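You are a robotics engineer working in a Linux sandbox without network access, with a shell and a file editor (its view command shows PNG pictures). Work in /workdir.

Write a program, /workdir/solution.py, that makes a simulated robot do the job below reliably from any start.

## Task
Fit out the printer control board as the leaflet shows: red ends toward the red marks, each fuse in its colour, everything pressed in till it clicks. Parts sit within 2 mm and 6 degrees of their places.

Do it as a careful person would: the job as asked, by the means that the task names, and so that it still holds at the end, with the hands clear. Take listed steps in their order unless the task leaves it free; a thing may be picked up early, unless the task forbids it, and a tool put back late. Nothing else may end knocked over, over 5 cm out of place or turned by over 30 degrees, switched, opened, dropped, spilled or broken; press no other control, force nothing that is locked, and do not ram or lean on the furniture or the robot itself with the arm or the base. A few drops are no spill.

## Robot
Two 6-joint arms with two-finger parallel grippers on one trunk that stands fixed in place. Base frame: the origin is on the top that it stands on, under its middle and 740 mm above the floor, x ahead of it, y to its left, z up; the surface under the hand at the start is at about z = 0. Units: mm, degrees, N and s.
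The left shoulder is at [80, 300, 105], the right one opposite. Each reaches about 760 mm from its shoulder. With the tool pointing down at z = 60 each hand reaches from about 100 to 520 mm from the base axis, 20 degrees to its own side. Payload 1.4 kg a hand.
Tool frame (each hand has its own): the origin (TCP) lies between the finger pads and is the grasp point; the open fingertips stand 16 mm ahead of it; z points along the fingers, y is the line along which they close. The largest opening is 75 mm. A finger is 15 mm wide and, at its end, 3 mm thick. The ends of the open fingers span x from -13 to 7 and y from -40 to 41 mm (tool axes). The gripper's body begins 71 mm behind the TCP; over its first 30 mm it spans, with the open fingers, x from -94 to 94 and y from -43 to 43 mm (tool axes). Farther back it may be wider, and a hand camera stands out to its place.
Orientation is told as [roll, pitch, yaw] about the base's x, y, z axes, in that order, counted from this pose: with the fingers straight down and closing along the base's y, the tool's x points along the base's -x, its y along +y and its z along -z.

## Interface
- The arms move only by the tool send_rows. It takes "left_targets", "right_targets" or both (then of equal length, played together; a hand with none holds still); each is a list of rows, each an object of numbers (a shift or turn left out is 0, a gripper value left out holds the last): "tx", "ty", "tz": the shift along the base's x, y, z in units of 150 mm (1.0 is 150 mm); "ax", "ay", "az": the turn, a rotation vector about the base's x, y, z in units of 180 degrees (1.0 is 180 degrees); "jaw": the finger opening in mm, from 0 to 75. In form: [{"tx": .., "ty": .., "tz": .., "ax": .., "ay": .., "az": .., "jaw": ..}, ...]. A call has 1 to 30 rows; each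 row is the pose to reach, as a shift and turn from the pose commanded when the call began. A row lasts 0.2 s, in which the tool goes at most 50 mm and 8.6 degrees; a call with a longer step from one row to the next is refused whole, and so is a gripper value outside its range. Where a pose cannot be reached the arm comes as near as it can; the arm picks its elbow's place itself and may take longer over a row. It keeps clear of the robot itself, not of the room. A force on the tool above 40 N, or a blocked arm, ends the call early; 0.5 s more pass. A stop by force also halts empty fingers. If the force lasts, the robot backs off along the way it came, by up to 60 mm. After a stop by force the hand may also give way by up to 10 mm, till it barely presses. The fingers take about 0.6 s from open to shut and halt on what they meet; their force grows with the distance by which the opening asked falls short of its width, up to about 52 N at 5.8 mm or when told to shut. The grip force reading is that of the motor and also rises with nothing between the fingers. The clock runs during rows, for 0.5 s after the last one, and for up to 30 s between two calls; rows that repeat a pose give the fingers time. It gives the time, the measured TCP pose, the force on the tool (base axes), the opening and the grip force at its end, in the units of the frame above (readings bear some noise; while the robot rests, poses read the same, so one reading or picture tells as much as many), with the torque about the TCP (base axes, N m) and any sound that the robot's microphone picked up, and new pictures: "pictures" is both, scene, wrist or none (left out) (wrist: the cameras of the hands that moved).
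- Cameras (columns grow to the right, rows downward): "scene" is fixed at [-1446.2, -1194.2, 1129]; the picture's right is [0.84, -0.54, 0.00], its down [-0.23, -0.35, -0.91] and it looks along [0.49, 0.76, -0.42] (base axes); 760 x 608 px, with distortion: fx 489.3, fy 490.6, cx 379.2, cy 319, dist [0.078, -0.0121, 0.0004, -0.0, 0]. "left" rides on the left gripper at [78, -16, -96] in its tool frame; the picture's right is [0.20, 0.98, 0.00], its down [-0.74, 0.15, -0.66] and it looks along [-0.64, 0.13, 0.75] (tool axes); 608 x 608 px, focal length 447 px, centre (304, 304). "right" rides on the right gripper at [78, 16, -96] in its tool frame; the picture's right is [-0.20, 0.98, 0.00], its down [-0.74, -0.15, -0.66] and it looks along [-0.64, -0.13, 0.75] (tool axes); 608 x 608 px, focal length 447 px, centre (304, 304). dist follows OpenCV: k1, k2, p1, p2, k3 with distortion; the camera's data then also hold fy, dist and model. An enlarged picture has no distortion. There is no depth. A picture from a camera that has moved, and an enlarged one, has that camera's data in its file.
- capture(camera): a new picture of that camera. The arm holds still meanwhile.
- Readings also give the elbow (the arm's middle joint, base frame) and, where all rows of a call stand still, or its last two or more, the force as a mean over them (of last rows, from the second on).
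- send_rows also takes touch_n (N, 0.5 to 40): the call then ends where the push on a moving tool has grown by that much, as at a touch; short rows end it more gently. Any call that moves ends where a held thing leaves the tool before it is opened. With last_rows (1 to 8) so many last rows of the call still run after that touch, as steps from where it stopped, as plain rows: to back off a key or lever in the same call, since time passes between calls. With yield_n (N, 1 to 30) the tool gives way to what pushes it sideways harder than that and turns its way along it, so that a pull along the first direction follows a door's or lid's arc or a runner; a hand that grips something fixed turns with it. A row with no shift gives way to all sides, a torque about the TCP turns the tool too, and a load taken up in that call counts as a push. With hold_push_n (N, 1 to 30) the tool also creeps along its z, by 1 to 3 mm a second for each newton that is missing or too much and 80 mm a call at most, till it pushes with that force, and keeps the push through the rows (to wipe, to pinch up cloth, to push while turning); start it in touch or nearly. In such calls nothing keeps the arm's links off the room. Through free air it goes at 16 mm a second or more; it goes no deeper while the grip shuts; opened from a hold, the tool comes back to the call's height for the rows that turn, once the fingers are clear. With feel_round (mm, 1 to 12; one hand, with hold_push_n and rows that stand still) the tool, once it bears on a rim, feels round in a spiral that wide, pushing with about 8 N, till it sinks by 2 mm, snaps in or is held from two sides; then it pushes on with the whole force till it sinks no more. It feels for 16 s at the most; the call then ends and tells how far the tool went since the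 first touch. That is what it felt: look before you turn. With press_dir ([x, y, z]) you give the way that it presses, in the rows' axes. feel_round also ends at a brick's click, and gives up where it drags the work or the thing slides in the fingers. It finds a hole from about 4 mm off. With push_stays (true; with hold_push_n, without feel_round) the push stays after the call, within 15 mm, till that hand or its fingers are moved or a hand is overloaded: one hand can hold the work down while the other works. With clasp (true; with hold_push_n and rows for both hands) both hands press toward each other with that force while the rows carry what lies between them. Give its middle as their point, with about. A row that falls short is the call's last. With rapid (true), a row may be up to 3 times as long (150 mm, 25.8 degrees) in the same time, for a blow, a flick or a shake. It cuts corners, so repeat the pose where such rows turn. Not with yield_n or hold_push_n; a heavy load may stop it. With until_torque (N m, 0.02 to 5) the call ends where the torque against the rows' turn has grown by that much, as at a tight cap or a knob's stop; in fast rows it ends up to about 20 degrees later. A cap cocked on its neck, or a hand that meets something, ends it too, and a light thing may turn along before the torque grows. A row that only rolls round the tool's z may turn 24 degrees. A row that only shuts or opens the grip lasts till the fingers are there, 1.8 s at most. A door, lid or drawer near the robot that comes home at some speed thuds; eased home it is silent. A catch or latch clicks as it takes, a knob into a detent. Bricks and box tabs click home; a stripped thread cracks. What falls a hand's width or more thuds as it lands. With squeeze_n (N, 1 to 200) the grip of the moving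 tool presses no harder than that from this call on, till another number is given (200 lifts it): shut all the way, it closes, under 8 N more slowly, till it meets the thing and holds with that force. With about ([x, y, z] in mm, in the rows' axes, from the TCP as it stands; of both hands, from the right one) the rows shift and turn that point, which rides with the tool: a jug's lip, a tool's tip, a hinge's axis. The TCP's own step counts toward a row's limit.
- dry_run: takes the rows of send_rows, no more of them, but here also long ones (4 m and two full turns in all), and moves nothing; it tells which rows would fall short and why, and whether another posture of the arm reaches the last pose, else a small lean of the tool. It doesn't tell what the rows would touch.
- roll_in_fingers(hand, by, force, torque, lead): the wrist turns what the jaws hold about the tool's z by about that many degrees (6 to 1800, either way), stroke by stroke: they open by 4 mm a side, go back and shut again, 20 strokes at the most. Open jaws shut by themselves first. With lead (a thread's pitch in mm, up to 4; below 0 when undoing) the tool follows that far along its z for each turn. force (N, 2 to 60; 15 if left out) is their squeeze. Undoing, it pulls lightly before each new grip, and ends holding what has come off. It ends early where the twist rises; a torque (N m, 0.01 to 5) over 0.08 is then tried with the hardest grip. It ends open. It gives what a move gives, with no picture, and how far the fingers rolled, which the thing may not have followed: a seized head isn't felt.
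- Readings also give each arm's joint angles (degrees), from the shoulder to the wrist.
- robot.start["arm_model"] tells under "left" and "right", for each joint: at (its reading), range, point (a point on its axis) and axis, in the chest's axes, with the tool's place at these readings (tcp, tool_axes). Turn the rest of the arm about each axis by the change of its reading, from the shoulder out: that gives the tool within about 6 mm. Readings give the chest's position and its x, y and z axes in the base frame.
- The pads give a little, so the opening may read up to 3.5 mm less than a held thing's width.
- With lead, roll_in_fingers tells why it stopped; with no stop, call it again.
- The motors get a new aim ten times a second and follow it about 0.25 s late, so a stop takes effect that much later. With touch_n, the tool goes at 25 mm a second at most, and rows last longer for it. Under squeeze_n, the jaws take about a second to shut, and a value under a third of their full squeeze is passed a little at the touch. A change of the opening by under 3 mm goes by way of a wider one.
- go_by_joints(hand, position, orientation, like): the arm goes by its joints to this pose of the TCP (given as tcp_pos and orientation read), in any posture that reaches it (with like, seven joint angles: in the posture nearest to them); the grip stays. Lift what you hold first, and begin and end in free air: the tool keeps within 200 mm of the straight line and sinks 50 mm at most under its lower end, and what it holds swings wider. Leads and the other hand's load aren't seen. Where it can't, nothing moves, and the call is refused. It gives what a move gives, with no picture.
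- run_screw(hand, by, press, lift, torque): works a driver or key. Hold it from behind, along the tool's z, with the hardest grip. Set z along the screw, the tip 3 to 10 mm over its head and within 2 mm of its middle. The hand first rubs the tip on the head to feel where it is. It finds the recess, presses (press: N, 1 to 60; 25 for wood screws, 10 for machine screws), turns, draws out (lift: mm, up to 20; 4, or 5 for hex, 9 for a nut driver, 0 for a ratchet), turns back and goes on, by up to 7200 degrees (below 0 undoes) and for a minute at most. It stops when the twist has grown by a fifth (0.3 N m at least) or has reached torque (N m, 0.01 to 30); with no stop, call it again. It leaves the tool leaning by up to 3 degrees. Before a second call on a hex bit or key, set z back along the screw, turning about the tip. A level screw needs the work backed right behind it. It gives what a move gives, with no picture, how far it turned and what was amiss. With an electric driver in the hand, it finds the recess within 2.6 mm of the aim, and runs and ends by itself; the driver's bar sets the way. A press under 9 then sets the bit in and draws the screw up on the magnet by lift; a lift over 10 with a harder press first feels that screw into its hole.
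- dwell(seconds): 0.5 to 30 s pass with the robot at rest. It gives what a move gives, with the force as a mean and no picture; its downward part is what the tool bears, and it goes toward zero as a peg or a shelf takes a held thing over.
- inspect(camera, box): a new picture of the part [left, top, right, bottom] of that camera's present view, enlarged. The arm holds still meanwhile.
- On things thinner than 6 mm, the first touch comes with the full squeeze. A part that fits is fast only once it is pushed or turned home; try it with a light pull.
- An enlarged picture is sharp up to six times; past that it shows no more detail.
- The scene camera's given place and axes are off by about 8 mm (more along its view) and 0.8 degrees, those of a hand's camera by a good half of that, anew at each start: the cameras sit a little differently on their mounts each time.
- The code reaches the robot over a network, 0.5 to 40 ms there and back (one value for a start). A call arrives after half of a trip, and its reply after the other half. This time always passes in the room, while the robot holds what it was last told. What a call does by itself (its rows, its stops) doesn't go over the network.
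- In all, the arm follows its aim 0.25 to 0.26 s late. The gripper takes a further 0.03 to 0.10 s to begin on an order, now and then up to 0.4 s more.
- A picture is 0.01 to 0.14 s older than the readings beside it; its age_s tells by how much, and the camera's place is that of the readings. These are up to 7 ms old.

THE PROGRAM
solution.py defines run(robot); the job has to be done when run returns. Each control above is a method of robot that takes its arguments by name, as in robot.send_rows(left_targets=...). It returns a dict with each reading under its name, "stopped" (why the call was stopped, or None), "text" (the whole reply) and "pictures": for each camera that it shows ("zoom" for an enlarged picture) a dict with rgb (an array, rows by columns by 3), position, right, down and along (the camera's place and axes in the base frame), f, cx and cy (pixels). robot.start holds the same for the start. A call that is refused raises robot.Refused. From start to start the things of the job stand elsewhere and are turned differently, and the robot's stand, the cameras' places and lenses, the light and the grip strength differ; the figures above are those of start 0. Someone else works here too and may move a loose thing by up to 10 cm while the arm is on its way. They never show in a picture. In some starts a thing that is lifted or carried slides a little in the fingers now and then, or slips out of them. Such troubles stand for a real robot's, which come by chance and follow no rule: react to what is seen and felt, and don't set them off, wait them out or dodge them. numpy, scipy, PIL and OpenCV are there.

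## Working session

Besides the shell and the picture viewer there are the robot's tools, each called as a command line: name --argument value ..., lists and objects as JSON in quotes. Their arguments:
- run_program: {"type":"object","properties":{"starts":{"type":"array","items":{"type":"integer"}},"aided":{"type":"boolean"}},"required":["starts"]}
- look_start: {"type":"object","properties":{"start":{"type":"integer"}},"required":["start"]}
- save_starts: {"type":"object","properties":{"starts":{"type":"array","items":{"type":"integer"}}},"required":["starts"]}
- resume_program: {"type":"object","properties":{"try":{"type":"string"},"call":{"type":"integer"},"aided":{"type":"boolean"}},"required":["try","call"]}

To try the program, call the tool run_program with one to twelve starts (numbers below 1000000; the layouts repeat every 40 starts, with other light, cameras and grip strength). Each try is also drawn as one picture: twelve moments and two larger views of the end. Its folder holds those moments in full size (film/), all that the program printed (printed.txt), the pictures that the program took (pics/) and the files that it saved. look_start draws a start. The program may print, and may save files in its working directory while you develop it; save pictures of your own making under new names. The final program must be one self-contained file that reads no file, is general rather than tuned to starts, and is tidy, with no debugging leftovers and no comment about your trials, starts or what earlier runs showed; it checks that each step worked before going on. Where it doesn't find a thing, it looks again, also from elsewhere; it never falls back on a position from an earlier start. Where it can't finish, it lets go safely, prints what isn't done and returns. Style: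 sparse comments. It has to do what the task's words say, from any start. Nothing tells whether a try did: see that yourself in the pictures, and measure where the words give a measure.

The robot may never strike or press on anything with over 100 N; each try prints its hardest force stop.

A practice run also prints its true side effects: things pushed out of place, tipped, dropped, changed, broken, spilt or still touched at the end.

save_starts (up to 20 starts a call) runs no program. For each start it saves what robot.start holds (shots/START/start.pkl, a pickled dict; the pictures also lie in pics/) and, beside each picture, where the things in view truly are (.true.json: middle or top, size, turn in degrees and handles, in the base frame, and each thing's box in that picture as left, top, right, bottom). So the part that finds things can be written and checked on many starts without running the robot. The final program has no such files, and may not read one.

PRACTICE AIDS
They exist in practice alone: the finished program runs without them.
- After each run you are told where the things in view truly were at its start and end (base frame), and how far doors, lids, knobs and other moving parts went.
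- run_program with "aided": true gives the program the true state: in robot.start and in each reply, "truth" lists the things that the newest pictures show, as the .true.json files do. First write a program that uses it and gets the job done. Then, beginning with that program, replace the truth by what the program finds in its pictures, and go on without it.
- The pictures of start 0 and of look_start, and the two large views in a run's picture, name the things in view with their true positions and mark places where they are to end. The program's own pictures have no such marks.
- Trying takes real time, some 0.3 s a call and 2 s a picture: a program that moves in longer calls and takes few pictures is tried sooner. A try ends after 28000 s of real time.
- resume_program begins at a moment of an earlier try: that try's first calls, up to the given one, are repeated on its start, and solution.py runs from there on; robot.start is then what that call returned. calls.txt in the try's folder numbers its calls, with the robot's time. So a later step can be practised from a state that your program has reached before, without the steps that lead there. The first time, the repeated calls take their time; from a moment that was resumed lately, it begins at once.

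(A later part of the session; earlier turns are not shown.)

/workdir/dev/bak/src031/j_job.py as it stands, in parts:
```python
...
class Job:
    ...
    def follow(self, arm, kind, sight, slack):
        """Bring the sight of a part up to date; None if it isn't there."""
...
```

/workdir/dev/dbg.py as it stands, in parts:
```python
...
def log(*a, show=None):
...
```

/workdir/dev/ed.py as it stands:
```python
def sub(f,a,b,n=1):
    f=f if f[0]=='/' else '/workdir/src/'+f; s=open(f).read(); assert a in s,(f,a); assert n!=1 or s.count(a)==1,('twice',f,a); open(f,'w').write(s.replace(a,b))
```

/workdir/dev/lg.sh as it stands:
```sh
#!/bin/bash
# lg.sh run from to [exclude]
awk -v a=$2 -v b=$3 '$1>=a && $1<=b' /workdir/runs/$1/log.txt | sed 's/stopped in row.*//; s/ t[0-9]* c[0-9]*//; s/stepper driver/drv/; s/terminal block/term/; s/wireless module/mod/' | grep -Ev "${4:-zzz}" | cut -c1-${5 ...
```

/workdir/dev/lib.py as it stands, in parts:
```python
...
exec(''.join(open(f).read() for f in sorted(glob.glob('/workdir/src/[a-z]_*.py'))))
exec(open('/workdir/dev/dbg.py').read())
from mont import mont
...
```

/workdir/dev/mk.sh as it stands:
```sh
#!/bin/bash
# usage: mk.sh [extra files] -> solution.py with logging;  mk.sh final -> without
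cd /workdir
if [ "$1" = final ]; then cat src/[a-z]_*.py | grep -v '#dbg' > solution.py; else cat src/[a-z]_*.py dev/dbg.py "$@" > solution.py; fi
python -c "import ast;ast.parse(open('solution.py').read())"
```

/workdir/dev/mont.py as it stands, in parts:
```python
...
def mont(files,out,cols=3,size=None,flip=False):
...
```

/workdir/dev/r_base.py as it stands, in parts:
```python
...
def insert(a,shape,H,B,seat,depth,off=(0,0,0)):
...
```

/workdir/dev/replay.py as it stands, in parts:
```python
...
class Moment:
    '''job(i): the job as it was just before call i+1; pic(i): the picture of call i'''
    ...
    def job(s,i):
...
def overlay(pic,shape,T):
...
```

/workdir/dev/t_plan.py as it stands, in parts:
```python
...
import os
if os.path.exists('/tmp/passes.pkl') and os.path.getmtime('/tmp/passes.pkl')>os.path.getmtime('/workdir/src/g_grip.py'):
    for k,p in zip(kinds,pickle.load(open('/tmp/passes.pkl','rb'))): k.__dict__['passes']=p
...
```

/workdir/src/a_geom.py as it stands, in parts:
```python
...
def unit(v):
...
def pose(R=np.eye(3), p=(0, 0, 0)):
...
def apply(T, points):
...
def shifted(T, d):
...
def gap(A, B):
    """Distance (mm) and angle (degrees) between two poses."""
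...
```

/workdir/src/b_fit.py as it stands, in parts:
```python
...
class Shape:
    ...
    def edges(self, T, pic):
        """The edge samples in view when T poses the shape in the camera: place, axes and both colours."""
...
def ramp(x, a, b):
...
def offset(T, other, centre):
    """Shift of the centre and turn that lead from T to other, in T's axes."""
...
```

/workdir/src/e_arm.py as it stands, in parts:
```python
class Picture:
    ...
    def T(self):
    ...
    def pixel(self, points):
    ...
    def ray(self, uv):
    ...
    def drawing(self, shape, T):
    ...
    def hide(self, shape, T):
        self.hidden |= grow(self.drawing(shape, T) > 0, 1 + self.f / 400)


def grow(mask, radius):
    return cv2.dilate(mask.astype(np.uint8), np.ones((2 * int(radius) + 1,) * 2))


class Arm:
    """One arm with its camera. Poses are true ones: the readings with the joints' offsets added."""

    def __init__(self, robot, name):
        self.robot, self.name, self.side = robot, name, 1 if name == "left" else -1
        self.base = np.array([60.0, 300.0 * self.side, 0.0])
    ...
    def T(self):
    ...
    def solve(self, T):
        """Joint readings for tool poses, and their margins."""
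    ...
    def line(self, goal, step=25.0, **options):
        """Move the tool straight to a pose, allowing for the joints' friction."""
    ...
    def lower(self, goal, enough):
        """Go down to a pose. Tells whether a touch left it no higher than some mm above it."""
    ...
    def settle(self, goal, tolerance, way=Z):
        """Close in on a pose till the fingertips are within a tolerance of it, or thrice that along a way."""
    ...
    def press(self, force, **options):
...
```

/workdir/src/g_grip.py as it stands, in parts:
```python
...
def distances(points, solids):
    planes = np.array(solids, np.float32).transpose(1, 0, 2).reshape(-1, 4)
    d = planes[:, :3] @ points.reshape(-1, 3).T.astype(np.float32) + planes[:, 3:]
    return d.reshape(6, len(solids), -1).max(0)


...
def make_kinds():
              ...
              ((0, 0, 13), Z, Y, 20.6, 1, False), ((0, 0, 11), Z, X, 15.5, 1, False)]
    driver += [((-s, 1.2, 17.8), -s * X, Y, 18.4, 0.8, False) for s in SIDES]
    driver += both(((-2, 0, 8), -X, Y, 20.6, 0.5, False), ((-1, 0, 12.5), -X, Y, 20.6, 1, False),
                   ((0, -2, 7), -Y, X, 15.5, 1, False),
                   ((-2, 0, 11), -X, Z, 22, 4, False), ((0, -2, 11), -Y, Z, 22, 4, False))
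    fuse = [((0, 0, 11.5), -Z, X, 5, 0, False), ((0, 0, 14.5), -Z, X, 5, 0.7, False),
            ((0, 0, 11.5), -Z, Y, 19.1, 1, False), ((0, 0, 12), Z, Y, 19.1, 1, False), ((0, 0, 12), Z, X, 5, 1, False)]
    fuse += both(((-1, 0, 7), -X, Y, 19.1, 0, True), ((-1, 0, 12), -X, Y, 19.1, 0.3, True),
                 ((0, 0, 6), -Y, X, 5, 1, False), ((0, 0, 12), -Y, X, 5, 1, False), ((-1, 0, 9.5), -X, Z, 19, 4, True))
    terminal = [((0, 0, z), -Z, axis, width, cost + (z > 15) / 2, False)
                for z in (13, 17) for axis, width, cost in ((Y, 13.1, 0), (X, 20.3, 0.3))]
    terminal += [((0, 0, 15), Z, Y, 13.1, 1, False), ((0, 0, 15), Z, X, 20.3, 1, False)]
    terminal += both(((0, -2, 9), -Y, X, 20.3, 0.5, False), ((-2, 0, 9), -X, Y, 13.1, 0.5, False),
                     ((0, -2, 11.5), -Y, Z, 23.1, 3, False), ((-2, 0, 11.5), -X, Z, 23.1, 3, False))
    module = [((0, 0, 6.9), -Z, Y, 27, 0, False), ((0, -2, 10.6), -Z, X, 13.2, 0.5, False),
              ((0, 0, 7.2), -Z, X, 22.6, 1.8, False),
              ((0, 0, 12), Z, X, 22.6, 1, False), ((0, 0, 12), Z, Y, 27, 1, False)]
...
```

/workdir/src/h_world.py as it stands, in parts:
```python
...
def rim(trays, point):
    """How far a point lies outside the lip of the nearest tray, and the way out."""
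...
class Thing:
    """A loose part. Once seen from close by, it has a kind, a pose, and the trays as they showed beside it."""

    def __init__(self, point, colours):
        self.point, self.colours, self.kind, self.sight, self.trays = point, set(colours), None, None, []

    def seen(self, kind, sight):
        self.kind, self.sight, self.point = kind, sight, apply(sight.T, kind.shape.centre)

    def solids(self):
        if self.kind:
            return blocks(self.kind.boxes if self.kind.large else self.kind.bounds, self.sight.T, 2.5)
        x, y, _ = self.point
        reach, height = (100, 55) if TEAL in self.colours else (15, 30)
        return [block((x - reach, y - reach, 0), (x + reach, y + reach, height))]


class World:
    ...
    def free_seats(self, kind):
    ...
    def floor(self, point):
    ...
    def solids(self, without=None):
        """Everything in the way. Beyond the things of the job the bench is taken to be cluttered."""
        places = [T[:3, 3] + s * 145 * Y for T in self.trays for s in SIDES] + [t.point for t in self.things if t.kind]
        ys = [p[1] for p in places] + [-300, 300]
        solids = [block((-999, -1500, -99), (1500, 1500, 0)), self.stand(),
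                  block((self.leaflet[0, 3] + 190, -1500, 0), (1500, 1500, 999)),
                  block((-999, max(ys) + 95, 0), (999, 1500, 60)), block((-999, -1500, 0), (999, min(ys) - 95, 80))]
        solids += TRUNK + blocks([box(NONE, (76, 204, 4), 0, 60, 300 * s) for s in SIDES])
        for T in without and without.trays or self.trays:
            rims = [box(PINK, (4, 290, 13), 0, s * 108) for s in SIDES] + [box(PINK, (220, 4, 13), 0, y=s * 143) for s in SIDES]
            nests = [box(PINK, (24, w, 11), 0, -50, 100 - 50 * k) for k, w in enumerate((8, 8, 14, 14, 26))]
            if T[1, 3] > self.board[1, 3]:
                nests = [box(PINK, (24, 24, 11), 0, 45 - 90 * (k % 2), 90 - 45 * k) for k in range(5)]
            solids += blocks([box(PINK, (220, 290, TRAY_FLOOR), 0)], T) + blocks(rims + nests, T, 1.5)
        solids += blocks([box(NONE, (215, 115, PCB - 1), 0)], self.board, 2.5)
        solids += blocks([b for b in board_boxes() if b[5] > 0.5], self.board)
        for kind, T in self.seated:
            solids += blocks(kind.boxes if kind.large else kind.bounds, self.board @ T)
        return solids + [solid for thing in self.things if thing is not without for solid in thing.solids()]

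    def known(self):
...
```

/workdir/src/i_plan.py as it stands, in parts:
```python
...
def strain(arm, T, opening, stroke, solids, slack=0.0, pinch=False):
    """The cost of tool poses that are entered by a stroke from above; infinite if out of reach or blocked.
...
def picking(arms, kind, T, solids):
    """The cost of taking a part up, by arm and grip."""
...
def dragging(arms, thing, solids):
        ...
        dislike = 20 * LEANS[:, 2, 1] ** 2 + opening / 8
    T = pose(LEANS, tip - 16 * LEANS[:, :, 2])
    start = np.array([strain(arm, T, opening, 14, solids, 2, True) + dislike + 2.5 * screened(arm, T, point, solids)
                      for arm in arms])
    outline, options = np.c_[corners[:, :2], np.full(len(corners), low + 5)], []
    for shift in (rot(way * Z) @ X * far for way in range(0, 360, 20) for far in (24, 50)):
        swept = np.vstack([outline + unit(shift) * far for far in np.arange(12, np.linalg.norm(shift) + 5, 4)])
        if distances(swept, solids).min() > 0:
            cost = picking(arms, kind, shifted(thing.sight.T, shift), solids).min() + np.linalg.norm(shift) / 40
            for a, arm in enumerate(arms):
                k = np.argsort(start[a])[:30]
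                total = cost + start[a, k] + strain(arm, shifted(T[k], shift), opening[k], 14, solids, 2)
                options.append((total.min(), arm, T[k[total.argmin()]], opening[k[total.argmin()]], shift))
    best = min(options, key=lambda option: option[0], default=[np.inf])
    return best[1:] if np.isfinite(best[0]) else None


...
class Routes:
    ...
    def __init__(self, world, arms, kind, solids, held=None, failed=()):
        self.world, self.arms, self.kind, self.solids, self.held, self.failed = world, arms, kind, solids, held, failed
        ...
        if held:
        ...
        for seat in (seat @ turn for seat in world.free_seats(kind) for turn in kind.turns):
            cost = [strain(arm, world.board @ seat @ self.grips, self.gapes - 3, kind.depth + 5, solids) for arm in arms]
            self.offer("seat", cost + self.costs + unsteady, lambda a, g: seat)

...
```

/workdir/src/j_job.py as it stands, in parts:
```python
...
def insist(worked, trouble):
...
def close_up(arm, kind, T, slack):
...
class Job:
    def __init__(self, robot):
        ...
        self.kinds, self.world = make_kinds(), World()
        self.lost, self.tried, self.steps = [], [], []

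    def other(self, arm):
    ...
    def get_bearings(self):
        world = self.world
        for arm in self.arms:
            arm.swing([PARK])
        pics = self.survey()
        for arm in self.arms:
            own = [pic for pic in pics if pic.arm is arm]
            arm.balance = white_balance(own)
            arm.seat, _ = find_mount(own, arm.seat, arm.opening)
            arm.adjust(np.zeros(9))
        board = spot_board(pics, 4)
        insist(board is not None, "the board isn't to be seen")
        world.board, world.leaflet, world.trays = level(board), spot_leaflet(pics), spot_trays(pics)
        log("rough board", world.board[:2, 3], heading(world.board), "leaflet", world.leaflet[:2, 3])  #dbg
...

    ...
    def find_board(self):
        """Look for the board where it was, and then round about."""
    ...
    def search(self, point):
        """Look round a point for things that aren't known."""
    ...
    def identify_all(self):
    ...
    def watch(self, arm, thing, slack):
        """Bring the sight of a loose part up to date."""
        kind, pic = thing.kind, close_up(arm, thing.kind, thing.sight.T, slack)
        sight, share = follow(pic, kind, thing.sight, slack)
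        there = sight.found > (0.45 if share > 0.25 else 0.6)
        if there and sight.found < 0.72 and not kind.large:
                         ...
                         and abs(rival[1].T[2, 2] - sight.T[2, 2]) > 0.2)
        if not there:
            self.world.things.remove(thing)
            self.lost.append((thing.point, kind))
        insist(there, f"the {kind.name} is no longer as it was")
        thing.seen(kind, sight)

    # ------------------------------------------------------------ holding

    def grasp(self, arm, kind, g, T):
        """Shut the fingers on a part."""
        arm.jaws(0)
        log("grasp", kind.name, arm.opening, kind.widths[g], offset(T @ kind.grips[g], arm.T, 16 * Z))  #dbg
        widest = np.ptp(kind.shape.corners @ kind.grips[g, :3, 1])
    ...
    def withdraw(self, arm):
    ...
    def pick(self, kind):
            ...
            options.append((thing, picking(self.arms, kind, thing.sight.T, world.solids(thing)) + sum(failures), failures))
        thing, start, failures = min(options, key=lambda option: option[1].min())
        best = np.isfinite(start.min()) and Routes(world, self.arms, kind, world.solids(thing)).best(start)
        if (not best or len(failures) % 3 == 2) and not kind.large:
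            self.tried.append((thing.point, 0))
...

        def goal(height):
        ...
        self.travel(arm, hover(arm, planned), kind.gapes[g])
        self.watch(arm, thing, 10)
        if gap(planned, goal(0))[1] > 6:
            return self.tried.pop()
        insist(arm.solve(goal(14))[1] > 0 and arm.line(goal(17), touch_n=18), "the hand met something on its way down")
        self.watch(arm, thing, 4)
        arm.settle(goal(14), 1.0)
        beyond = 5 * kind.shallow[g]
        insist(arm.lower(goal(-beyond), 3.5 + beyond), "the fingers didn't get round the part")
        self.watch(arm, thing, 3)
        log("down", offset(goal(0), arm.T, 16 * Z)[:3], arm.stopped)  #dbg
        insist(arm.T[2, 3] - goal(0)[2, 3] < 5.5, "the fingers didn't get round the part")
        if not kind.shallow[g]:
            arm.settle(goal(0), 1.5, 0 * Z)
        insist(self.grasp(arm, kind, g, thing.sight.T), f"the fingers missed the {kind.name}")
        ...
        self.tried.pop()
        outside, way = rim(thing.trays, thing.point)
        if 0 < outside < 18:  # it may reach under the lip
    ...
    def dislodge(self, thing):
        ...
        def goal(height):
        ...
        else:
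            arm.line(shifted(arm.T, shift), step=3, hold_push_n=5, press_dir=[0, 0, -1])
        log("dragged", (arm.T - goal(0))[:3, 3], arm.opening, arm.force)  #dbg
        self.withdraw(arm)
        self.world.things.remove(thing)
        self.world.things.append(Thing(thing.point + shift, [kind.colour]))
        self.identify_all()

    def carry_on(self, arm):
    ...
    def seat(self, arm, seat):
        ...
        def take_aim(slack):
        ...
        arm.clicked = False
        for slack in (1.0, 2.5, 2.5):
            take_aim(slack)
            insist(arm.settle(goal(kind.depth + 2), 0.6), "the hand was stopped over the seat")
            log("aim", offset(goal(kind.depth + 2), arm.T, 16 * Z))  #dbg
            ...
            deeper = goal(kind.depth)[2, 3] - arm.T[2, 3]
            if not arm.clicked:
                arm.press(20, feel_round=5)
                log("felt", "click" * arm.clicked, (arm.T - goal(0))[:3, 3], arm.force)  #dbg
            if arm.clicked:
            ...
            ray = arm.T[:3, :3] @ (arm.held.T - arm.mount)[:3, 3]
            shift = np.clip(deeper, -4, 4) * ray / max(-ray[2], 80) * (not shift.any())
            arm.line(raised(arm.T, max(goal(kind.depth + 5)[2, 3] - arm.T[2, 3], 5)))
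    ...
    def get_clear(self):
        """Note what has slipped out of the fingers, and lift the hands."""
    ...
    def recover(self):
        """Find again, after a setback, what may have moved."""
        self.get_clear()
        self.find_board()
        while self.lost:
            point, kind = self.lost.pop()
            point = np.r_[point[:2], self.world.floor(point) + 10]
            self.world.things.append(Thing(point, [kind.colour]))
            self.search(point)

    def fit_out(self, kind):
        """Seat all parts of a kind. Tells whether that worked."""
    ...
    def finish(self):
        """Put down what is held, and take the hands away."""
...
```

```bash
cd /workdir/dev && cat > /tmp/e1.py <<'EOF'
import sys; sys.path.insert(0,'/workdir/dev')
from ed import sub
# occlusion
sub('e_arm.py','''        self.hidden |= grow(self.drawing(shape, T) > 0, 1 + self.f / 400)
''','''        self.hidden |= grow(self.drawing(shape, T) > 0, 1 + self.f / 400)

    def screen(self, shape, T, solids):
        """Hide those parts of a posed shape that solids stand in front of."""
        points = apply(T, shape.edges(self.back @ T, self)[0])
        rays = points[:, None] + unit(self.T[:3, 3] - points)[:, None] * np.arange(2, 90, 2)[:, None]
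        mask = np.zeros_like(self.hidden)
        for behind in distances(rays, solids).reshape(len(solids), *rays.shape[:2]).min(2) < 0:
            if behind.any():
                cv2.fillConvexPoly(mask, cv2.convexHull(self.pixel(points[behind]).round().astype(np.int32)), 1)
        self.hidden |= grow(mask, 1 + self.f / 400)
''')
sub('g_grip.py','''    return d.reshape(6, len(solids), -1).max(0)''','''    return d.reshape(6, len(solids), points.size // 3).max(0)''')
sub('g_grip.py',''', ((0, 0, 12), -Y, X, 5, 1, False), ((-1, 0, 9.5), -X, Z, 19, 4, True))''',''', ((0, 0, 12), -Y, X, 5, 1, False))''')
sub('h_world.py','''    """A loose part. Once seen from close by, it has a kind, a pose, and the trays as they showed beside it."""

    def __init__(self, point, colours):
        self.point, self.colours, self.kind, self.sight, self.trays = point, set(colours), None, None, []

    def seen(self, kind, sight):
        self.kind, self.sight, self.point = kind, sight, apply(sight.T, kind.shape.centre)
''','''    """A loose part. Once seen from close by, it has a kind, a pose, and the trays as they showed beside it.

    Seen from another posture it seems to have drifted a little, and its surroundings with it."""

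    def __init__(self, point, colours):
        self.point, self.colours, self.drift = point, set(colours), np.zeros(3)
        self.kind, self.sight, self.trays = None, None, []

    def seen(self, kind, sight):
        self.kind, self.sight, self.point = kind, sight, apply(sight.T, kind.shape.centre)

    def seen_again(self, sight):
        self.drift = self.drift + apply(sight.T, self.kind.shape.centre) - self.point
        self.seen(self.kind, sight)
''')
sub('h_world.py','''        return solids + [solid for thing in self.things if thing is not without for solid in thing.solids()]
''','''        solids += [solid for thing in self.things if thing is not without for solid in thing.solids()]
        return list(solids @ pose(p=-without.drift)) if without else solids
''')
J='j_job.py'
sub(J,'''        self.lost, self.tried, self.steps = [], [], []
''','''        self.sought, self.lost, self.tried, self.steps = None, [], [], []
''')
sub(J,'''        kind, pic = thing.kind, close_up(arm, thing.kind, thing.sight.T, slack)
        sight, share = follow(pic, kind, thing.sight, slack)
        there =''','''        kind, earlier = thing.kind, thing.sight
        pic = close_up(arm, kind, earlier.T, slack)
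        sight, share = follow(pic, kind, earlier, slack)
        thing.seen_again(sight)
        if sight.found < 0.72:
            pic.screen(kind.shape, sight.T, self.world.solids(thing))
            sight, share = max((sight, share), follow(pic, kind, earlier, slack), key=lambda result: result[0].found)
            thing.seen_again(sight)
        there =''')
sub(J,'''        if not there:
            self.world.things.remove(thing)
            self.lost.append((thing.point, kind))
        insist(there, f"the {kind.name} is no longer as it was")
        thing.seen(kind, sight)
''','''        insist(there, f"the {kind.name} is no longer as it was")

    def close_in(self, arm, thing, goal):
        """Bring the hand to just above a pose, which is told by its height and follows the sight of a part."""
        height = 26 if thing.kind.large else 14
        insist(arm.solve(goal(14))[1] > 0 and arm.line(goal(height + 3), touch_n=18), "the hand met something on its way down")
        self.watch(arm, thing, 4)
        arm.settle(goal(height), 1.0)
''')
sub(J,'''        thing, start, failures = min(options, key=lambda option: option[1].min())
''','''        thing, start, failures = min(options, key=lambda option: option[1].min())
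        self.sought = thing
''')
sub(J,'''        self.watch(arm, thing, 10)
        if gap(planned, goal(0))[1] > 6:
            return self.tried.pop()
        insist(arm.solve(goal(14))[1] > 0 and arm.line(goal(17), touch_n=18), "the hand met something on its way down")
        self.watch(arm, thing, 4)
        arm.settle(goal(14), 1.0)
        beyond = 5 * kind.shallow[g]
        insist(arm.lower(goal(-beyond), 3.5 + beyond), "the fingers didn't get round the part")
        self.watch(arm, thing, 3)
        log("down", offset(goal(0), arm.T, 16 * Z)[:3], arm.stopped)  #dbg
        insist(arm.T[2, 3] - goal(0)[2, 3] < 5.5, "the fingers didn't get round the part")
        if not kind.shallow[g]:
''','''        self.watch(arm, thing, 28 if kind.large else 14)
        if gap(planned, goal(0))[1] > 6:
            return self.tried.pop()
        self.close_in(arm, thing, goal)
        beyond, short = (5, 7) if kind.shallow[g] else (0, 3.5)
        insist(arm.lower(goal(-beyond), beyond + short), "the fingers didn't get round the part")
        self.watch(arm, thing, 3)
        log("down", offset(goal(0), arm.T, 16 * Z)[:3], arm.stopped)  #dbg
        insist(arm.T[2, 3] - goal(0)[2, 3] < short + 2, "the fingers didn't get round the part")
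        if not kind.shallow[g]:
''')
sub(J,'''rim(thing.trays, thing.point)''','''rim(thing.trays, thing.point - thing.drift)''')
sub(J,'''        self.watch(arm, thing, 10)
        insist(arm.line(goal(17), touch_n=18), "the hand met something on its way down")
        self.watch(arm, thing, 4)
        arm.settle(goal(14), 1.0)
        arm.line(goal(0 if opening else -6), step=4, touch_n=8)
        log("down", offset(goal(0), arm.T, 16 * Z)[:3], arm.stopped)  #dbg
        insist(arm.T[2, 3] - goal(0)[2, 3] < 4, f"the fingers didn't get down to the {kind.name}")
        if opening:
''','''        self.watch(arm, thing, 14)
        self.close_in(arm, thing, goal)
        beyond, short = (0, 4) if opening else (6, 7)
        insist(arm.lower(goal(-beyond), beyond + short), f"the fingers didn't get down to the {kind.name}")
        log("down", offset(goal(0), arm.T, 16 * Z)[:3], arm.stopped)  #dbg
        if opening:
''')
sub(J,'''            arm.line(shifted(arm.T, shift), step=3, hold_push_n=5, press_dir=[0, 0, -1])
        log("dragged", (arm.T - goal(0))[:3, 3], arm.opening, arm.force)  #dbg
        self.withdraw(arm)
        self.world.things.remove(thing)
        self.world.things.append(Thing(thing.point + shift, [kind.colour]))
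        self.identify_all()
''','''            for _ in range(3):  # the wrist gives, so the tips lag behind
                rest = (shift + (goal(0) - arm.T)[:3, 3]) * [1, 1, 0]
                if rest @ unit(shift) > 5:
                    arm.line(shifted(arm.T, rest), step=3, hold_push_n=3, press_dir=[0, 0, -1])
                    log("drag", (arm.T - goal(0))[:3, 3], arm.force)  #dbg
                    arm.press(1)
                    log("drag", (arm.T - goal(0))[:3, 3], arm.force)  #dbg
        log("dragged", (arm.T - goal(0))[:3, 3], arm.opening, arm.force)  #dbg
        thing.point = thing.point + (arm.T - goal(0))[:3, 3]
        self.recover()
''')
sub(J,'''        self.get_clear()
        self.find_board()
        while self.lost:
            point, kind = self.lost.pop()
            point = np.r_[point[:2], self.world.floor(point) + 10]
            self.world.things.append(Thing(point, [kind.colour]))
            self.search(point)
''','''        world = self.world
        self.get_clear()
        self.find_board()
        if self.sought in world.things:
            world.things.remove(self.sought)
            self.lost.append((self.sought.point, self.sought.kind))
        while self.lost:
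            point, kind = self.lost.pop()
            point = np.r_[point[:2], world.floor(point) + 10]
            world.things.append(Thing(point, [kind.colour]))
            self.search(point)
''')
sub(J,'''        """Find again, after a setback, what may have moved."""''','''        """Find again what may have moved."""''')
sub(J,'''        for slack in (1.0, 2.5, 2.5):
            take_aim(slack)
''','''        for attempt in range(6):
            take_aim(2.5 if attempt else 1.0)
''')
sub(J,'''            if not arm.clicked:
                arm.press(20, feel_round=5)
''','''            if not arm.clicked and (deeper > 2 or attempt > 1):
                arm.press(20, feel_round=4)
''')
sub(J,'''np.clip(deeper, -4, 4) * ray / max(-ray[2], 80) * (not shift.any())''','''np.clip(deeper, -2, 2) * ray / max(-ray[2], 80) * (attempt % 2 == 0)''')
P='i_plan.py'
sub(P,'''            cost = picking(arms, kind, shifted(thing.sight.T, shift), solids).min() + np.linalg.norm(shift) / 40
''','''            whole, part = (picking(arms, kind, shifted(thing.sight.T, shift * s), solids).min() for s in (1, 0.6))
            cost = whole + min(part, 8) / 2 + np.linalg.norm(shift) / 40
''')
sub(P,'''            cost = [strain(arm, world.board @ seat @ self.grips, self.gapes - 3, kind.depth + 5, solids) for arm in arms]
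''','''            tools, point = world.board @ seat @ self.grips, (world.board @ seat)[:3, 3]
            cost = [strain(arm, tools, self.gapes - 3, kind.depth + 5, solids)
                    + 8 * ramp(unit((tools @ arm.mount)[:, :3, 3] - point)[:, 2], 0.6, 0.3) for arm in arms]
''')
EOF
python /tmp/e1.py && ./mk.sh && cat lib.py t_plan.py && grep -n "no longer" /workdir/runs/038_start{52,55,66,63}/log.txt | cut -c1-110
```

```text
import glob,pickle,json,sys,time,copy,types
exec(''.join(open(f).read() for f in sorted(glob.glob('/workdir/src/[a-z]_*.py'))))
exec(open('/workdir/dev/dbg.py').read())
from mont import mont
np.set_printoptions(precision=2,suppress=True,linewidth=180)
exec(open('/workdir/dev/ov.py').read())
class Fake:
    def __init__(s,start): s.start=start
def start_of(n): return pickle.load(open(f'/workdir/shots/{n}/start.pkl','rb'))
def tfrom(t):
    R=rot([0,0,t['yaw']]); return pose(R,[t['centre'][0],t['centre'][1],0])
KIND={'stepper driver':'driver','red fuse':'red fuse','blue fuse':'blue fuse','terminal block':'terminal','wireless module':'module','fan bridge':'bridge'}
def survey_file(n): return sorted(glob.glob(f'/workdir/runs/02[2-6]_start{n}/survey.pkl'))[-1]
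def truth(n):
    try: return json.load(open(f'/workdir/dev/truth/{n}.json'))
    except FileNotFoundError: pass
    out=[]
    for t in pickle.load(open(survey_file(n),'rb'))['truth']:
        if not any(o['name']==t['name'] and np.linalg.norm(np.subtract(o['centre'],t['centre']))<4 for o in out): out.append(t)
    json.dump(out,open(f'/workdir/dev/truth/{n}.json','w')); return out
def load_survey(n):
    d=pickle.load(open(survey_file(n),'rb')); s=d['start']
    A={h:Arm(Fake(s),h) for h in('left','right')}; pics=[]
    for h,q,o,p in d['pics']:
        a=A[h]; a.angles,a.opening=q,o; p['rgb']=cv2.imdecode(p['rgb'],1); pics.append(Picture(p,a))
    for a in A.values(): a.balance=white_balance([p for p in pics if p.arm is a])
    return A,pics
def load_cal(n):
    A,pics=load_survey(n); c=pickle.load(open(f'/workdir/dev/truth/cal{n}.pkl','rb'))
    for h,a in A.items(): a.seat=c[h][0]; a.adjust(c[h][1])
    return A,pics,c['B']
def tr(n,name): return [t for t in truth(n) if t['name']==name]
from lib import *
kinds=make_kinds(); K={k.name:k for k in kinds}
import os
if os.path.exists('/tmp/passes.pkl') and os.path.getmtime('/tmp/passes.pkl')>os.path.getmtime('/workdir/src/g_grip.py'):
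    for k,p in zip(kinds,pickle.load(open('/tmp/passes.pkl','rb'))): k.__dict__['passes']=p
else: pickle.dump([k.passes for k in kinds],open('/tmp/passes.pkl','wb'))
def world_of(n):
    w=World(); w.board=tfrom(tr(n,'control board')[0])
    l=tr(n,'control board leaflet')[0]; R=rot([0,0,l['yaw']+90]); w.leaflet=pose(R,np.array([*l['centre'][:2],0])-R@[96,0,0])
    w.trays=[pose(rot([0,0,t['yaw']+90]),[*t['centre'][:2],0]) for nm in('driver tray','fuse tray') for t in tr(n,nm)]
    for k in kinds:
        for t in tr(n,k.name):
            down=-Z if t['tilt']<45 else k.rests[min(1,len(k.rests)-1)]
            T=resting(k.shape,down,t['yaw'],max(t['foot_top_z'][0],0) if not k.large else t['foot_top_z'][1]-44,t['centre'])
            th=Thing(None,[k.colour]); th.seen(k,Sight(T,None,1)); w.things.append(th)
    return w
def arms_of(n):
    s=start_of(0); A=[Arm(Fake(s),h) for h in('left','right')]
    for a in A: a.angles=PARK.copy()
    return A
if __name__=='__main__':
  for n in map(int,sys.argv[1:]):
    w=world_of(n); A=arms_of(n); out=[]; t0=time.time()
    for k in kinds:
        for th in [t for t in w.things if t.kind is k]:
            solids=w.solids(th); R=Routes(w,A,k,solids); st=picking(A,k,th.sight.T,solids)
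            b=R.best(st)
            if b is None: d=dragging(A,th,solids); out.append('DRAG %s'%(d and (d[0].name,d[1][:3,2].round(1),d[1][2,1].round(2),round(d[2]),d[3].round()),)); out.append(f'{k.name[:3]}:NONE(pick {np.isfinite(st).sum()} seat {np.isfinite(R.value).sum()}) at {th.point[:2].round()}'); seat=w.free_seats(k)[0]
            else:
                out.append(f'{k.name[:3]}:{"LR"[b[0]]}{R.steps[b][0][:3]}{(st+R.value)[b]:.0f}'); seat=R.steps[b][1] if R.steps[b][0]=='seat' else w.free_seats(k)[0]
            w.things.remove(th); w.set_seated(w.seated+[(k,seat)])
    print(n,'%.0fs'%(time.time()-t0),' '.join(out),flush=True)
/workdir/runs/038_start52/log.txt:106:208 t466 c114 SETBACK the stepper driver is no longer as it was (None No
/workdir/runs/038_start52/log.txt:208:355 t642 c133 SETBACK the blue fuse is no longer as it was (None None)
/workdir/runs/038_start52/log.txt:223:375 t675 c138 SETBACK the blue fuse is no longer as it was (None None)
/workdir/runs/038_start52/log.txt:277:484 t835 c157 SETBACK the blue fuse is no longer as it was (None stopped
/workdir/runs/038_start55/log.txt:171:296 t482 c90 SETBACK the blue fuse is no longer as it was (None stopped 
/workdir/runs/038_start55/log.txt:180:313 t512 c94 SETBACK the blue fuse is no longer as it was (None None)
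/workdir/runs/038_start55/log.txt:344:583 t873 c140 SETBACK the fan bridge is no longer as it was (None None)
/workdir/runs/038_start66/log.txt:48:113 t254 c68 SETBACK the stepper driver is no longer as it was (None None
/workdir/runs/038_start66/log.txt:203:358 t567 c95 SETBACK the red fuse is no longer as it was (None None)
/workdir/runs/038_start66/log.txt:212:375 t594 c98 SETBACK the red fuse is no longer as it was (None None)
/workdir/runs/038_start63/log.txt:91:172 t321 c78 SETBACK the stepper driver is no longer as it was (None None
/workdir/runs/038_start63/log.txt:292:483 t750 c128 SETBACK the fan bridge is no longer as it was (None None)
/workdir/runs/038_start63/log.txt:299:495 t773 c130 SETBACK the fan bridge is no longer as it was (None None)
/workdir/runs/038_start63/log.txt:306:507 t797 c131 SETBACK the fan bridge is no longer as it was (None None)
/workdir/runs/038_start63/log.txt:313:519 t820 c133 SETBACK the fan bridge is no longer as it was (None None)
/workdir/runs/038_start63/log.txt:320:531 t844 c135 SETBACK the fan bridge is no longer as it was (None None)
/workdir/runs/038_start63/log.txt:327:543 t867 c137 SETBACK the fan bridge is no longer as it was (None None)
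/workdir/runs/038_start63/log.txt:334:555 t892 c139 SETBACK the fan bridge is no longer as it was (None None)
```

```bash
cd /workdir/dev && export OMP_NUM_THREADS=1 && cat > t_occ.py <<'EOF'
from replay import *
os.makedirs('/tmp/occ',exist_ok=True); os.chdir('/tmp/occ'); fs=[]
for a in sys.argv[1:]:
    r,i,slack=a.split(':'); i=int(i); slack=float(slack); M=Moment(r); pic=M.pic(i); j=M.j; w=j.world
    c=pic.point(np.array([304.,304]),8)
    def score(t):
        return np.linalg.norm(pic.pixel(t.point)-304) if t.kind and (t.kind.large==(slack>20)) else 1e9
    th=min(w.things,key=score); kind=th.kind; e=th.sight
    s1,sh1=follow(pic,kind,e,slack); th.seen_again(s1); t0=time.time()
    pic.screen(kind.shape,s1.T,w.solids(th)); t1=time.time()-t0
    s2,sh2=follow(pic,kind,e,slack)
    print(a,kind.name,'%.2f %.2f -> %.2f %.2f'%(s1.found,sh1,s2.found,sh2),offset(e.T,s1.T,kind.shape.centre),offset(e.T,s2.T,kind.shape.centre),'%.2fs'%t1)
    f='%s_%d.jpg'%(r,i); cv2.imwrite(f,overlay(pic,kind.shape,s2.T)); fs.append(f)
os.system('python /workdir/dev/mont.py /tmp/m.jpg 4 380 0 '+' '.join(fs))
EOF
sed -i '1s/^/import os\n/' t_occ.py; python t_occ.py 038_start52:355:10 038_start52:375:4 038_start52:484:3 038_start55:296:3 038_start55:313:4 038_start66:358:4 038_start66:375:4 038_start63:483:28
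```

```text
038_start52:355:10 blue fuse 0.00 -0.50 -> 0.00 -0.45 [-0.  0.  0.  0.  0. -0.] [-0.  0.  0. -0. -0. -0.] 0.03s
038_start52:375:4 blue fuse 0.46 0.45 -> 0.67 0.85 [-1.23 -1.06 -0.15  0.16  0.24 -0.4 ] [-1.26 -1.08 -0.16  0.02  0.27 -0.1 ] 0.01s
038_start52:484:3 blue fuse 0.42 0.44 -> 0.00 -0.46 [ 0.8  -0.07 -0.46  0.04 -0.1  -0.01] [ 0.75  0.18 -0.74 -0.02  0.43  0.08] 0.03s
038_start55:296:3 blue fuse 0.40 0.52 -> 0.87 0.82 [ 0.18 -0.7  -0.46  0.13 -0.21 -0.15] [ 0.24 -0.73 -0.31  0.12 -0.01 -0.12] 0.02s
038_start55:313:4 blue fuse 0.38 0.31 -> 0.92 0.85 [ 0.59  2.15  0.09  0.02 -0.27 -0.1 ] [ 0.59  2.15  0.1   0.02 -0.27 -0.09] 0.02s
038_start66:358:4 red fuse 0.57 0.61 -> 0.74 0.69 [ 0.89  0.21  0.63 -0.05 -0.04 -0.  ] [ 0.83  0.24  0.63 -0.04  0.01 -0.01] 0.01s
038_start66:375:4 red fuse 0.55 0.61 -> 0.83 0.81 [ 0.96  0.6   1.09 -0.04  0.32 -0.38] [ 0.93  0.62  1.09 -0.06  0.33 -0.43] 0.01s
038_start63:483:28 fan bridge 0.90 0.78 -> 0.90 0.78 [-14.3   -3.81  -9.61   0.26   0.26   0.28] [-14.3   -3.81  -9.61   0.26   0.26   0.28] 0.03s
```

View /tmp/m.jpg

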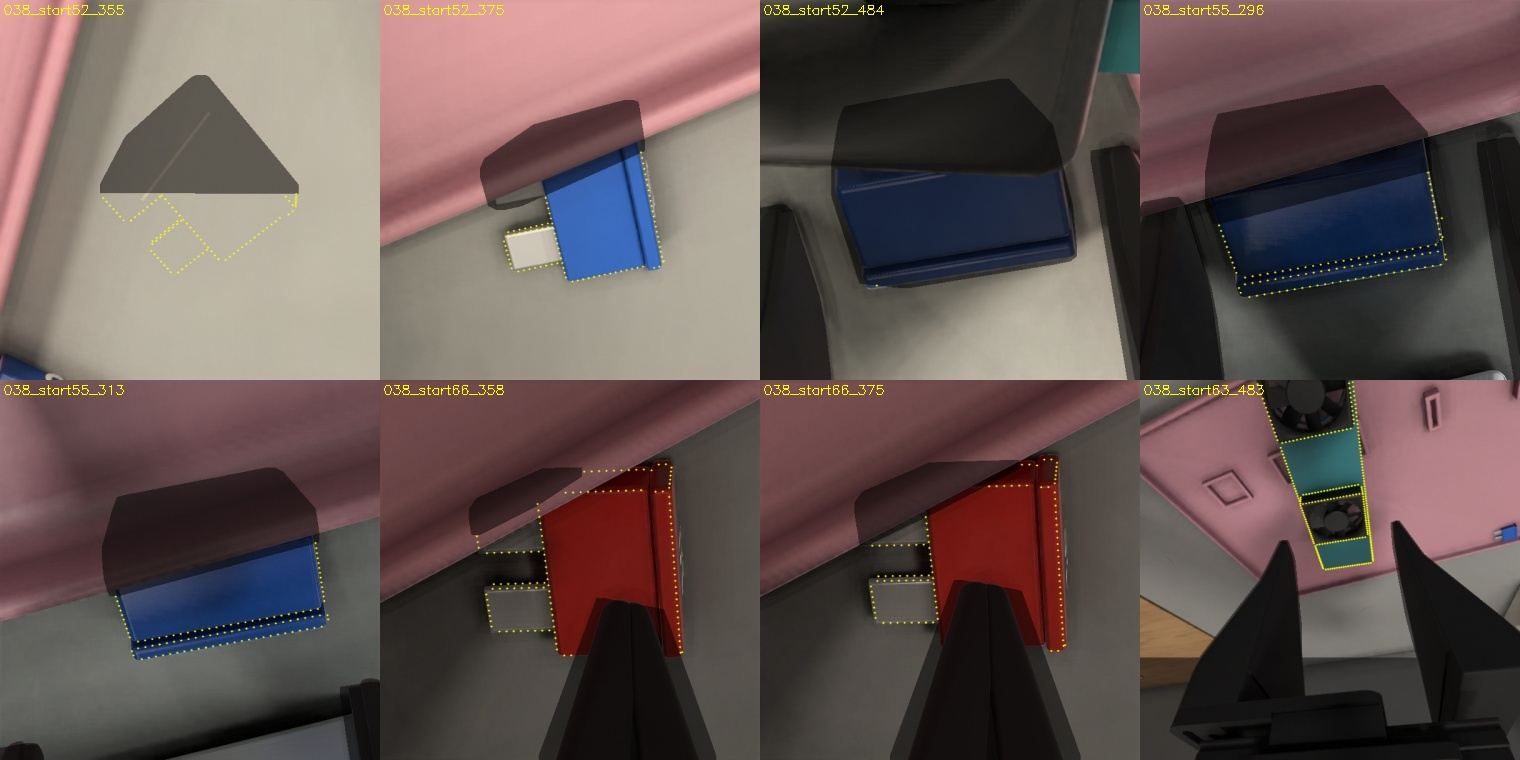

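```bash
cd /workdir/dev && export OMP_NUM_THREADS=1 && cat > tr_next.py <<'EOF'
def trial(job):
    kind = next(k for k in job.kinds if job.world.free_seats(k))
    print(kind.name, job.fit_out(kind)); job.finish()
EOF
python rs.py 038_start66 390 /workdir/dev/tr_next.py; sed -n '388,392p' ../runs/038_start66/calls.txt | cut -c1-100
```

```text
388 615.2 s send_rows
389 615.2 s inspect
390 615.3 s inspect
391 619.6 s send_rows
392 623.1 s send_rows
```

resume_program --try "038_start66" --call 390

```text
start 66: the program ran to its end; ended at 709 s after 71 calls; force stops 0; side effects: none; picture: runs/039_start66/film.png
truly, at the start (base frame, mm): control board middle [435.0, 51.0, 25.0], turned -93.0 degrees; stepper driver middle [542.0, 527.0, 11.0], turned -101.0 degrees; stepper driver middle [436.0, 388.0, 17.0], turned 84.0 degrees; blue fuse middle [427.0, -186.0, 8.0], turned 145.0 degrees; terminal block middle [421.0, -219.0, 18.0], turned -82.0 degrees; terminal block middle [271.0, -54.0, 7.0], turned 160.0 degrees; wireless module middle [364.0, -282.0, 13.0], turned 90.0 degrees; fan bridge middle [229.0, 19.0, 22.0], turned -169.0 degrees; driver tray middle [373.0, 343.0, 7.0], turned -82.0 degrees; fuse tray middle [348.0, -235.0, 7.0], turned -90.0 degrees; control board leaflet middle [635.0, 29.0, 133.0], turned -90.0 degrees; label feeder middle [319.0, -660.0, 38.0], turned -90.0 degrees; shipping label middle [286.0, -660.0, 75.0], turned -90.0 degrees; cable clip packet middle [148.0, -625.0, 13.0], turned -86.0 degrees
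truly, at the end (base frame, mm): control board middle [435.0, 51.0, 25.0], turned -93.0 degrees; stepper driver middle [456.0, 17.0, 53.0], turned -93.0 degrees; stepper driver middle [461.0, 116.0, 53.0], turned -93.0 degrees; stepper driver middle [459.0, 83.0, 53.0], turned -93.0 degrees; stepper driver middle [457.0, 50.0, 53.0], turned -94.0 degrees; red fuse middle [413.0, 131.0, 51.0], turned 87.0 degrees; blue fuse middle [411.0, 99.0, 51.0], turned 87.0 degrees; terminal block middle [421.0, -219.0, 18.0], turned -82.0 degrees; terminal block middle [271.0, -54.0, 7.0], turned 160.0 degrees; wireless module middle [364.0, -282.0, 13.0], turned 90.0 degrees; fan bridge middle [229.0, 19.0, 22.0], turned -169.0 degrees; driver tray middle [373.0, 343.0, 7.0], turned -82.0 degrees; shipping label middle [286.0, -660.0, 75.0], turned -90.0 degrees; cable clip packet middle [148.0, -625.0, 13.0], turned -86.0 degrees; fuse tray middle [348.0, -235.0, 7.0], turned -90.0 degrees; label feeder middle [319.0, -660.0, 38.0], turned -90.0 degrees
truly, parts that move: white carton left wall turns from 90 (shut) to 0 (open) degrees: 2 at the start, 2 to 2 on the way, 2 at the end; white carton left top flap turns from 90 (shut) to 0 (open) degrees: 0 at the start, 0 to 0 on the way, 0 at the end
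red fuse True
```

```bash
cd /workdir/dev && ./lg.sh 039_start66 0 999 'tray|board' 120
```

```text
390 DRAG red fuse [340.4 -85.5 2.2] left [ 0. 0. -1.] 0.00 [-12. 20.8 0. ]
393 follow red fuse [ 0. -3. -2.1 0.4 -0. 1.4] 0.78 0.80
395 follow red fuse [-0.8 -0.3 0.1 0. 0.1 0.1] 0.64 0.69
395 follow red fuse [-0.8 -0.3 0.1 0. 0.1 0.1] 0.92 0.86
398 down [ 1.3 1.3 -0.6] None
399 drag [-5.3 10.1 0.7] [ 4. -6.4 4.3]
400 drag [-5.3 10.6 0.5] [ 2.3 -3.3 3.3]
401 drag [-9.6 17.9 0.6] [ 4. -5.7 4. ]
402 drag [-9.6 19.1 0.4] [ 0.8 -1.7 2.8]
402 dragged [-9.6 19.1 0.4] 0.00 [ 0.8 -1.7 2.8]
410 candidates (([334. -64.] {1}))
413 recognise [328.4 -62.7 10. ] (red fuse 0.79)
413 identified [329.9 -69.4 2.2] (red fuse [-1. -0. 0.1] 143.20 0.79)
413 PICK red fuse [329.9 -69.4 2.2] right 164 19.10 0.19 [ 0.1 -0.1 -1. ]
416 follow red fuse [ 2.3 -0.5 1.3 -0. -1.3 1. ] 0.95 0.82
418 follow red fuse [-0.1 0.1 0.7 -0.2 -0.3 -0.1] 0.95 0.79
421 follow red fuse [ 0.6 -0.3 1.3 -0.3 0.2 -0. ] 0.95 0.78
421 down [-1.1 -1. -1.7] 
422 grasp red fuse 17.70 19.10 [-1.1 -0.5 -1.7 0.4 0.5 -0.1]
425 hold red fuse 17.70 [-0.5 -0.1 1.2 0.3 0.7 0.4] 0.92
425 STEP pass right 7.17 5
428 hold red fuse 17.70 [-0.2 -0. 0.2 -0.2 -0.2 -0.1] 0.90
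429 follow red fuse [-1.3 -0.8 1.3 -0.4 0.8 0.2] 0.73 0.62
432 follow red fuse [ 0. 0. -0.4 0.2 0.7 -0.2] 0.77 0.61
438 grasp red fuse 4.10 5.00 [-0.3 -0.1 -0.1 0. -0.2 -0. ]
442 hold red fuse 4.10 [ 0.2 0.1 -0.4 0.3 0.4 0.1] 0.90
442 STEP seat left 0.06 [-78. -27. 41.6]
444 hold red fuse 4.10 [ 0.1 -0.1 -0.4 -0.4 -1.2 -0. ] 0.86
448 hold red fuse 4.10 [ 0.1 -0. -0.2 0.1 -0.2 -0. ] 0.72
452 aim [-0.8 -0.6 0.3 0. -0.1 0.1]
453 pushed  [ 0.2 -0.3 3.8] [-6.3 2.1 -4.1]
454 ! (heard: snap) 
454 felt click [-0.4 0. -0.9] [-1.7 -0.7 4.2]
455 home [-0.9 -0.2 -1.8] [ 1.6 -1. 13.7]
457 let go 10.30 [-0.4 -0.5 1.6]
460 confirm [ 0.2 -0.1 0.2 -0.5 0.3 0. ] 0.62
```

```bash
cd /workdir && dev/mk.sh
```

```text
(no output)
```

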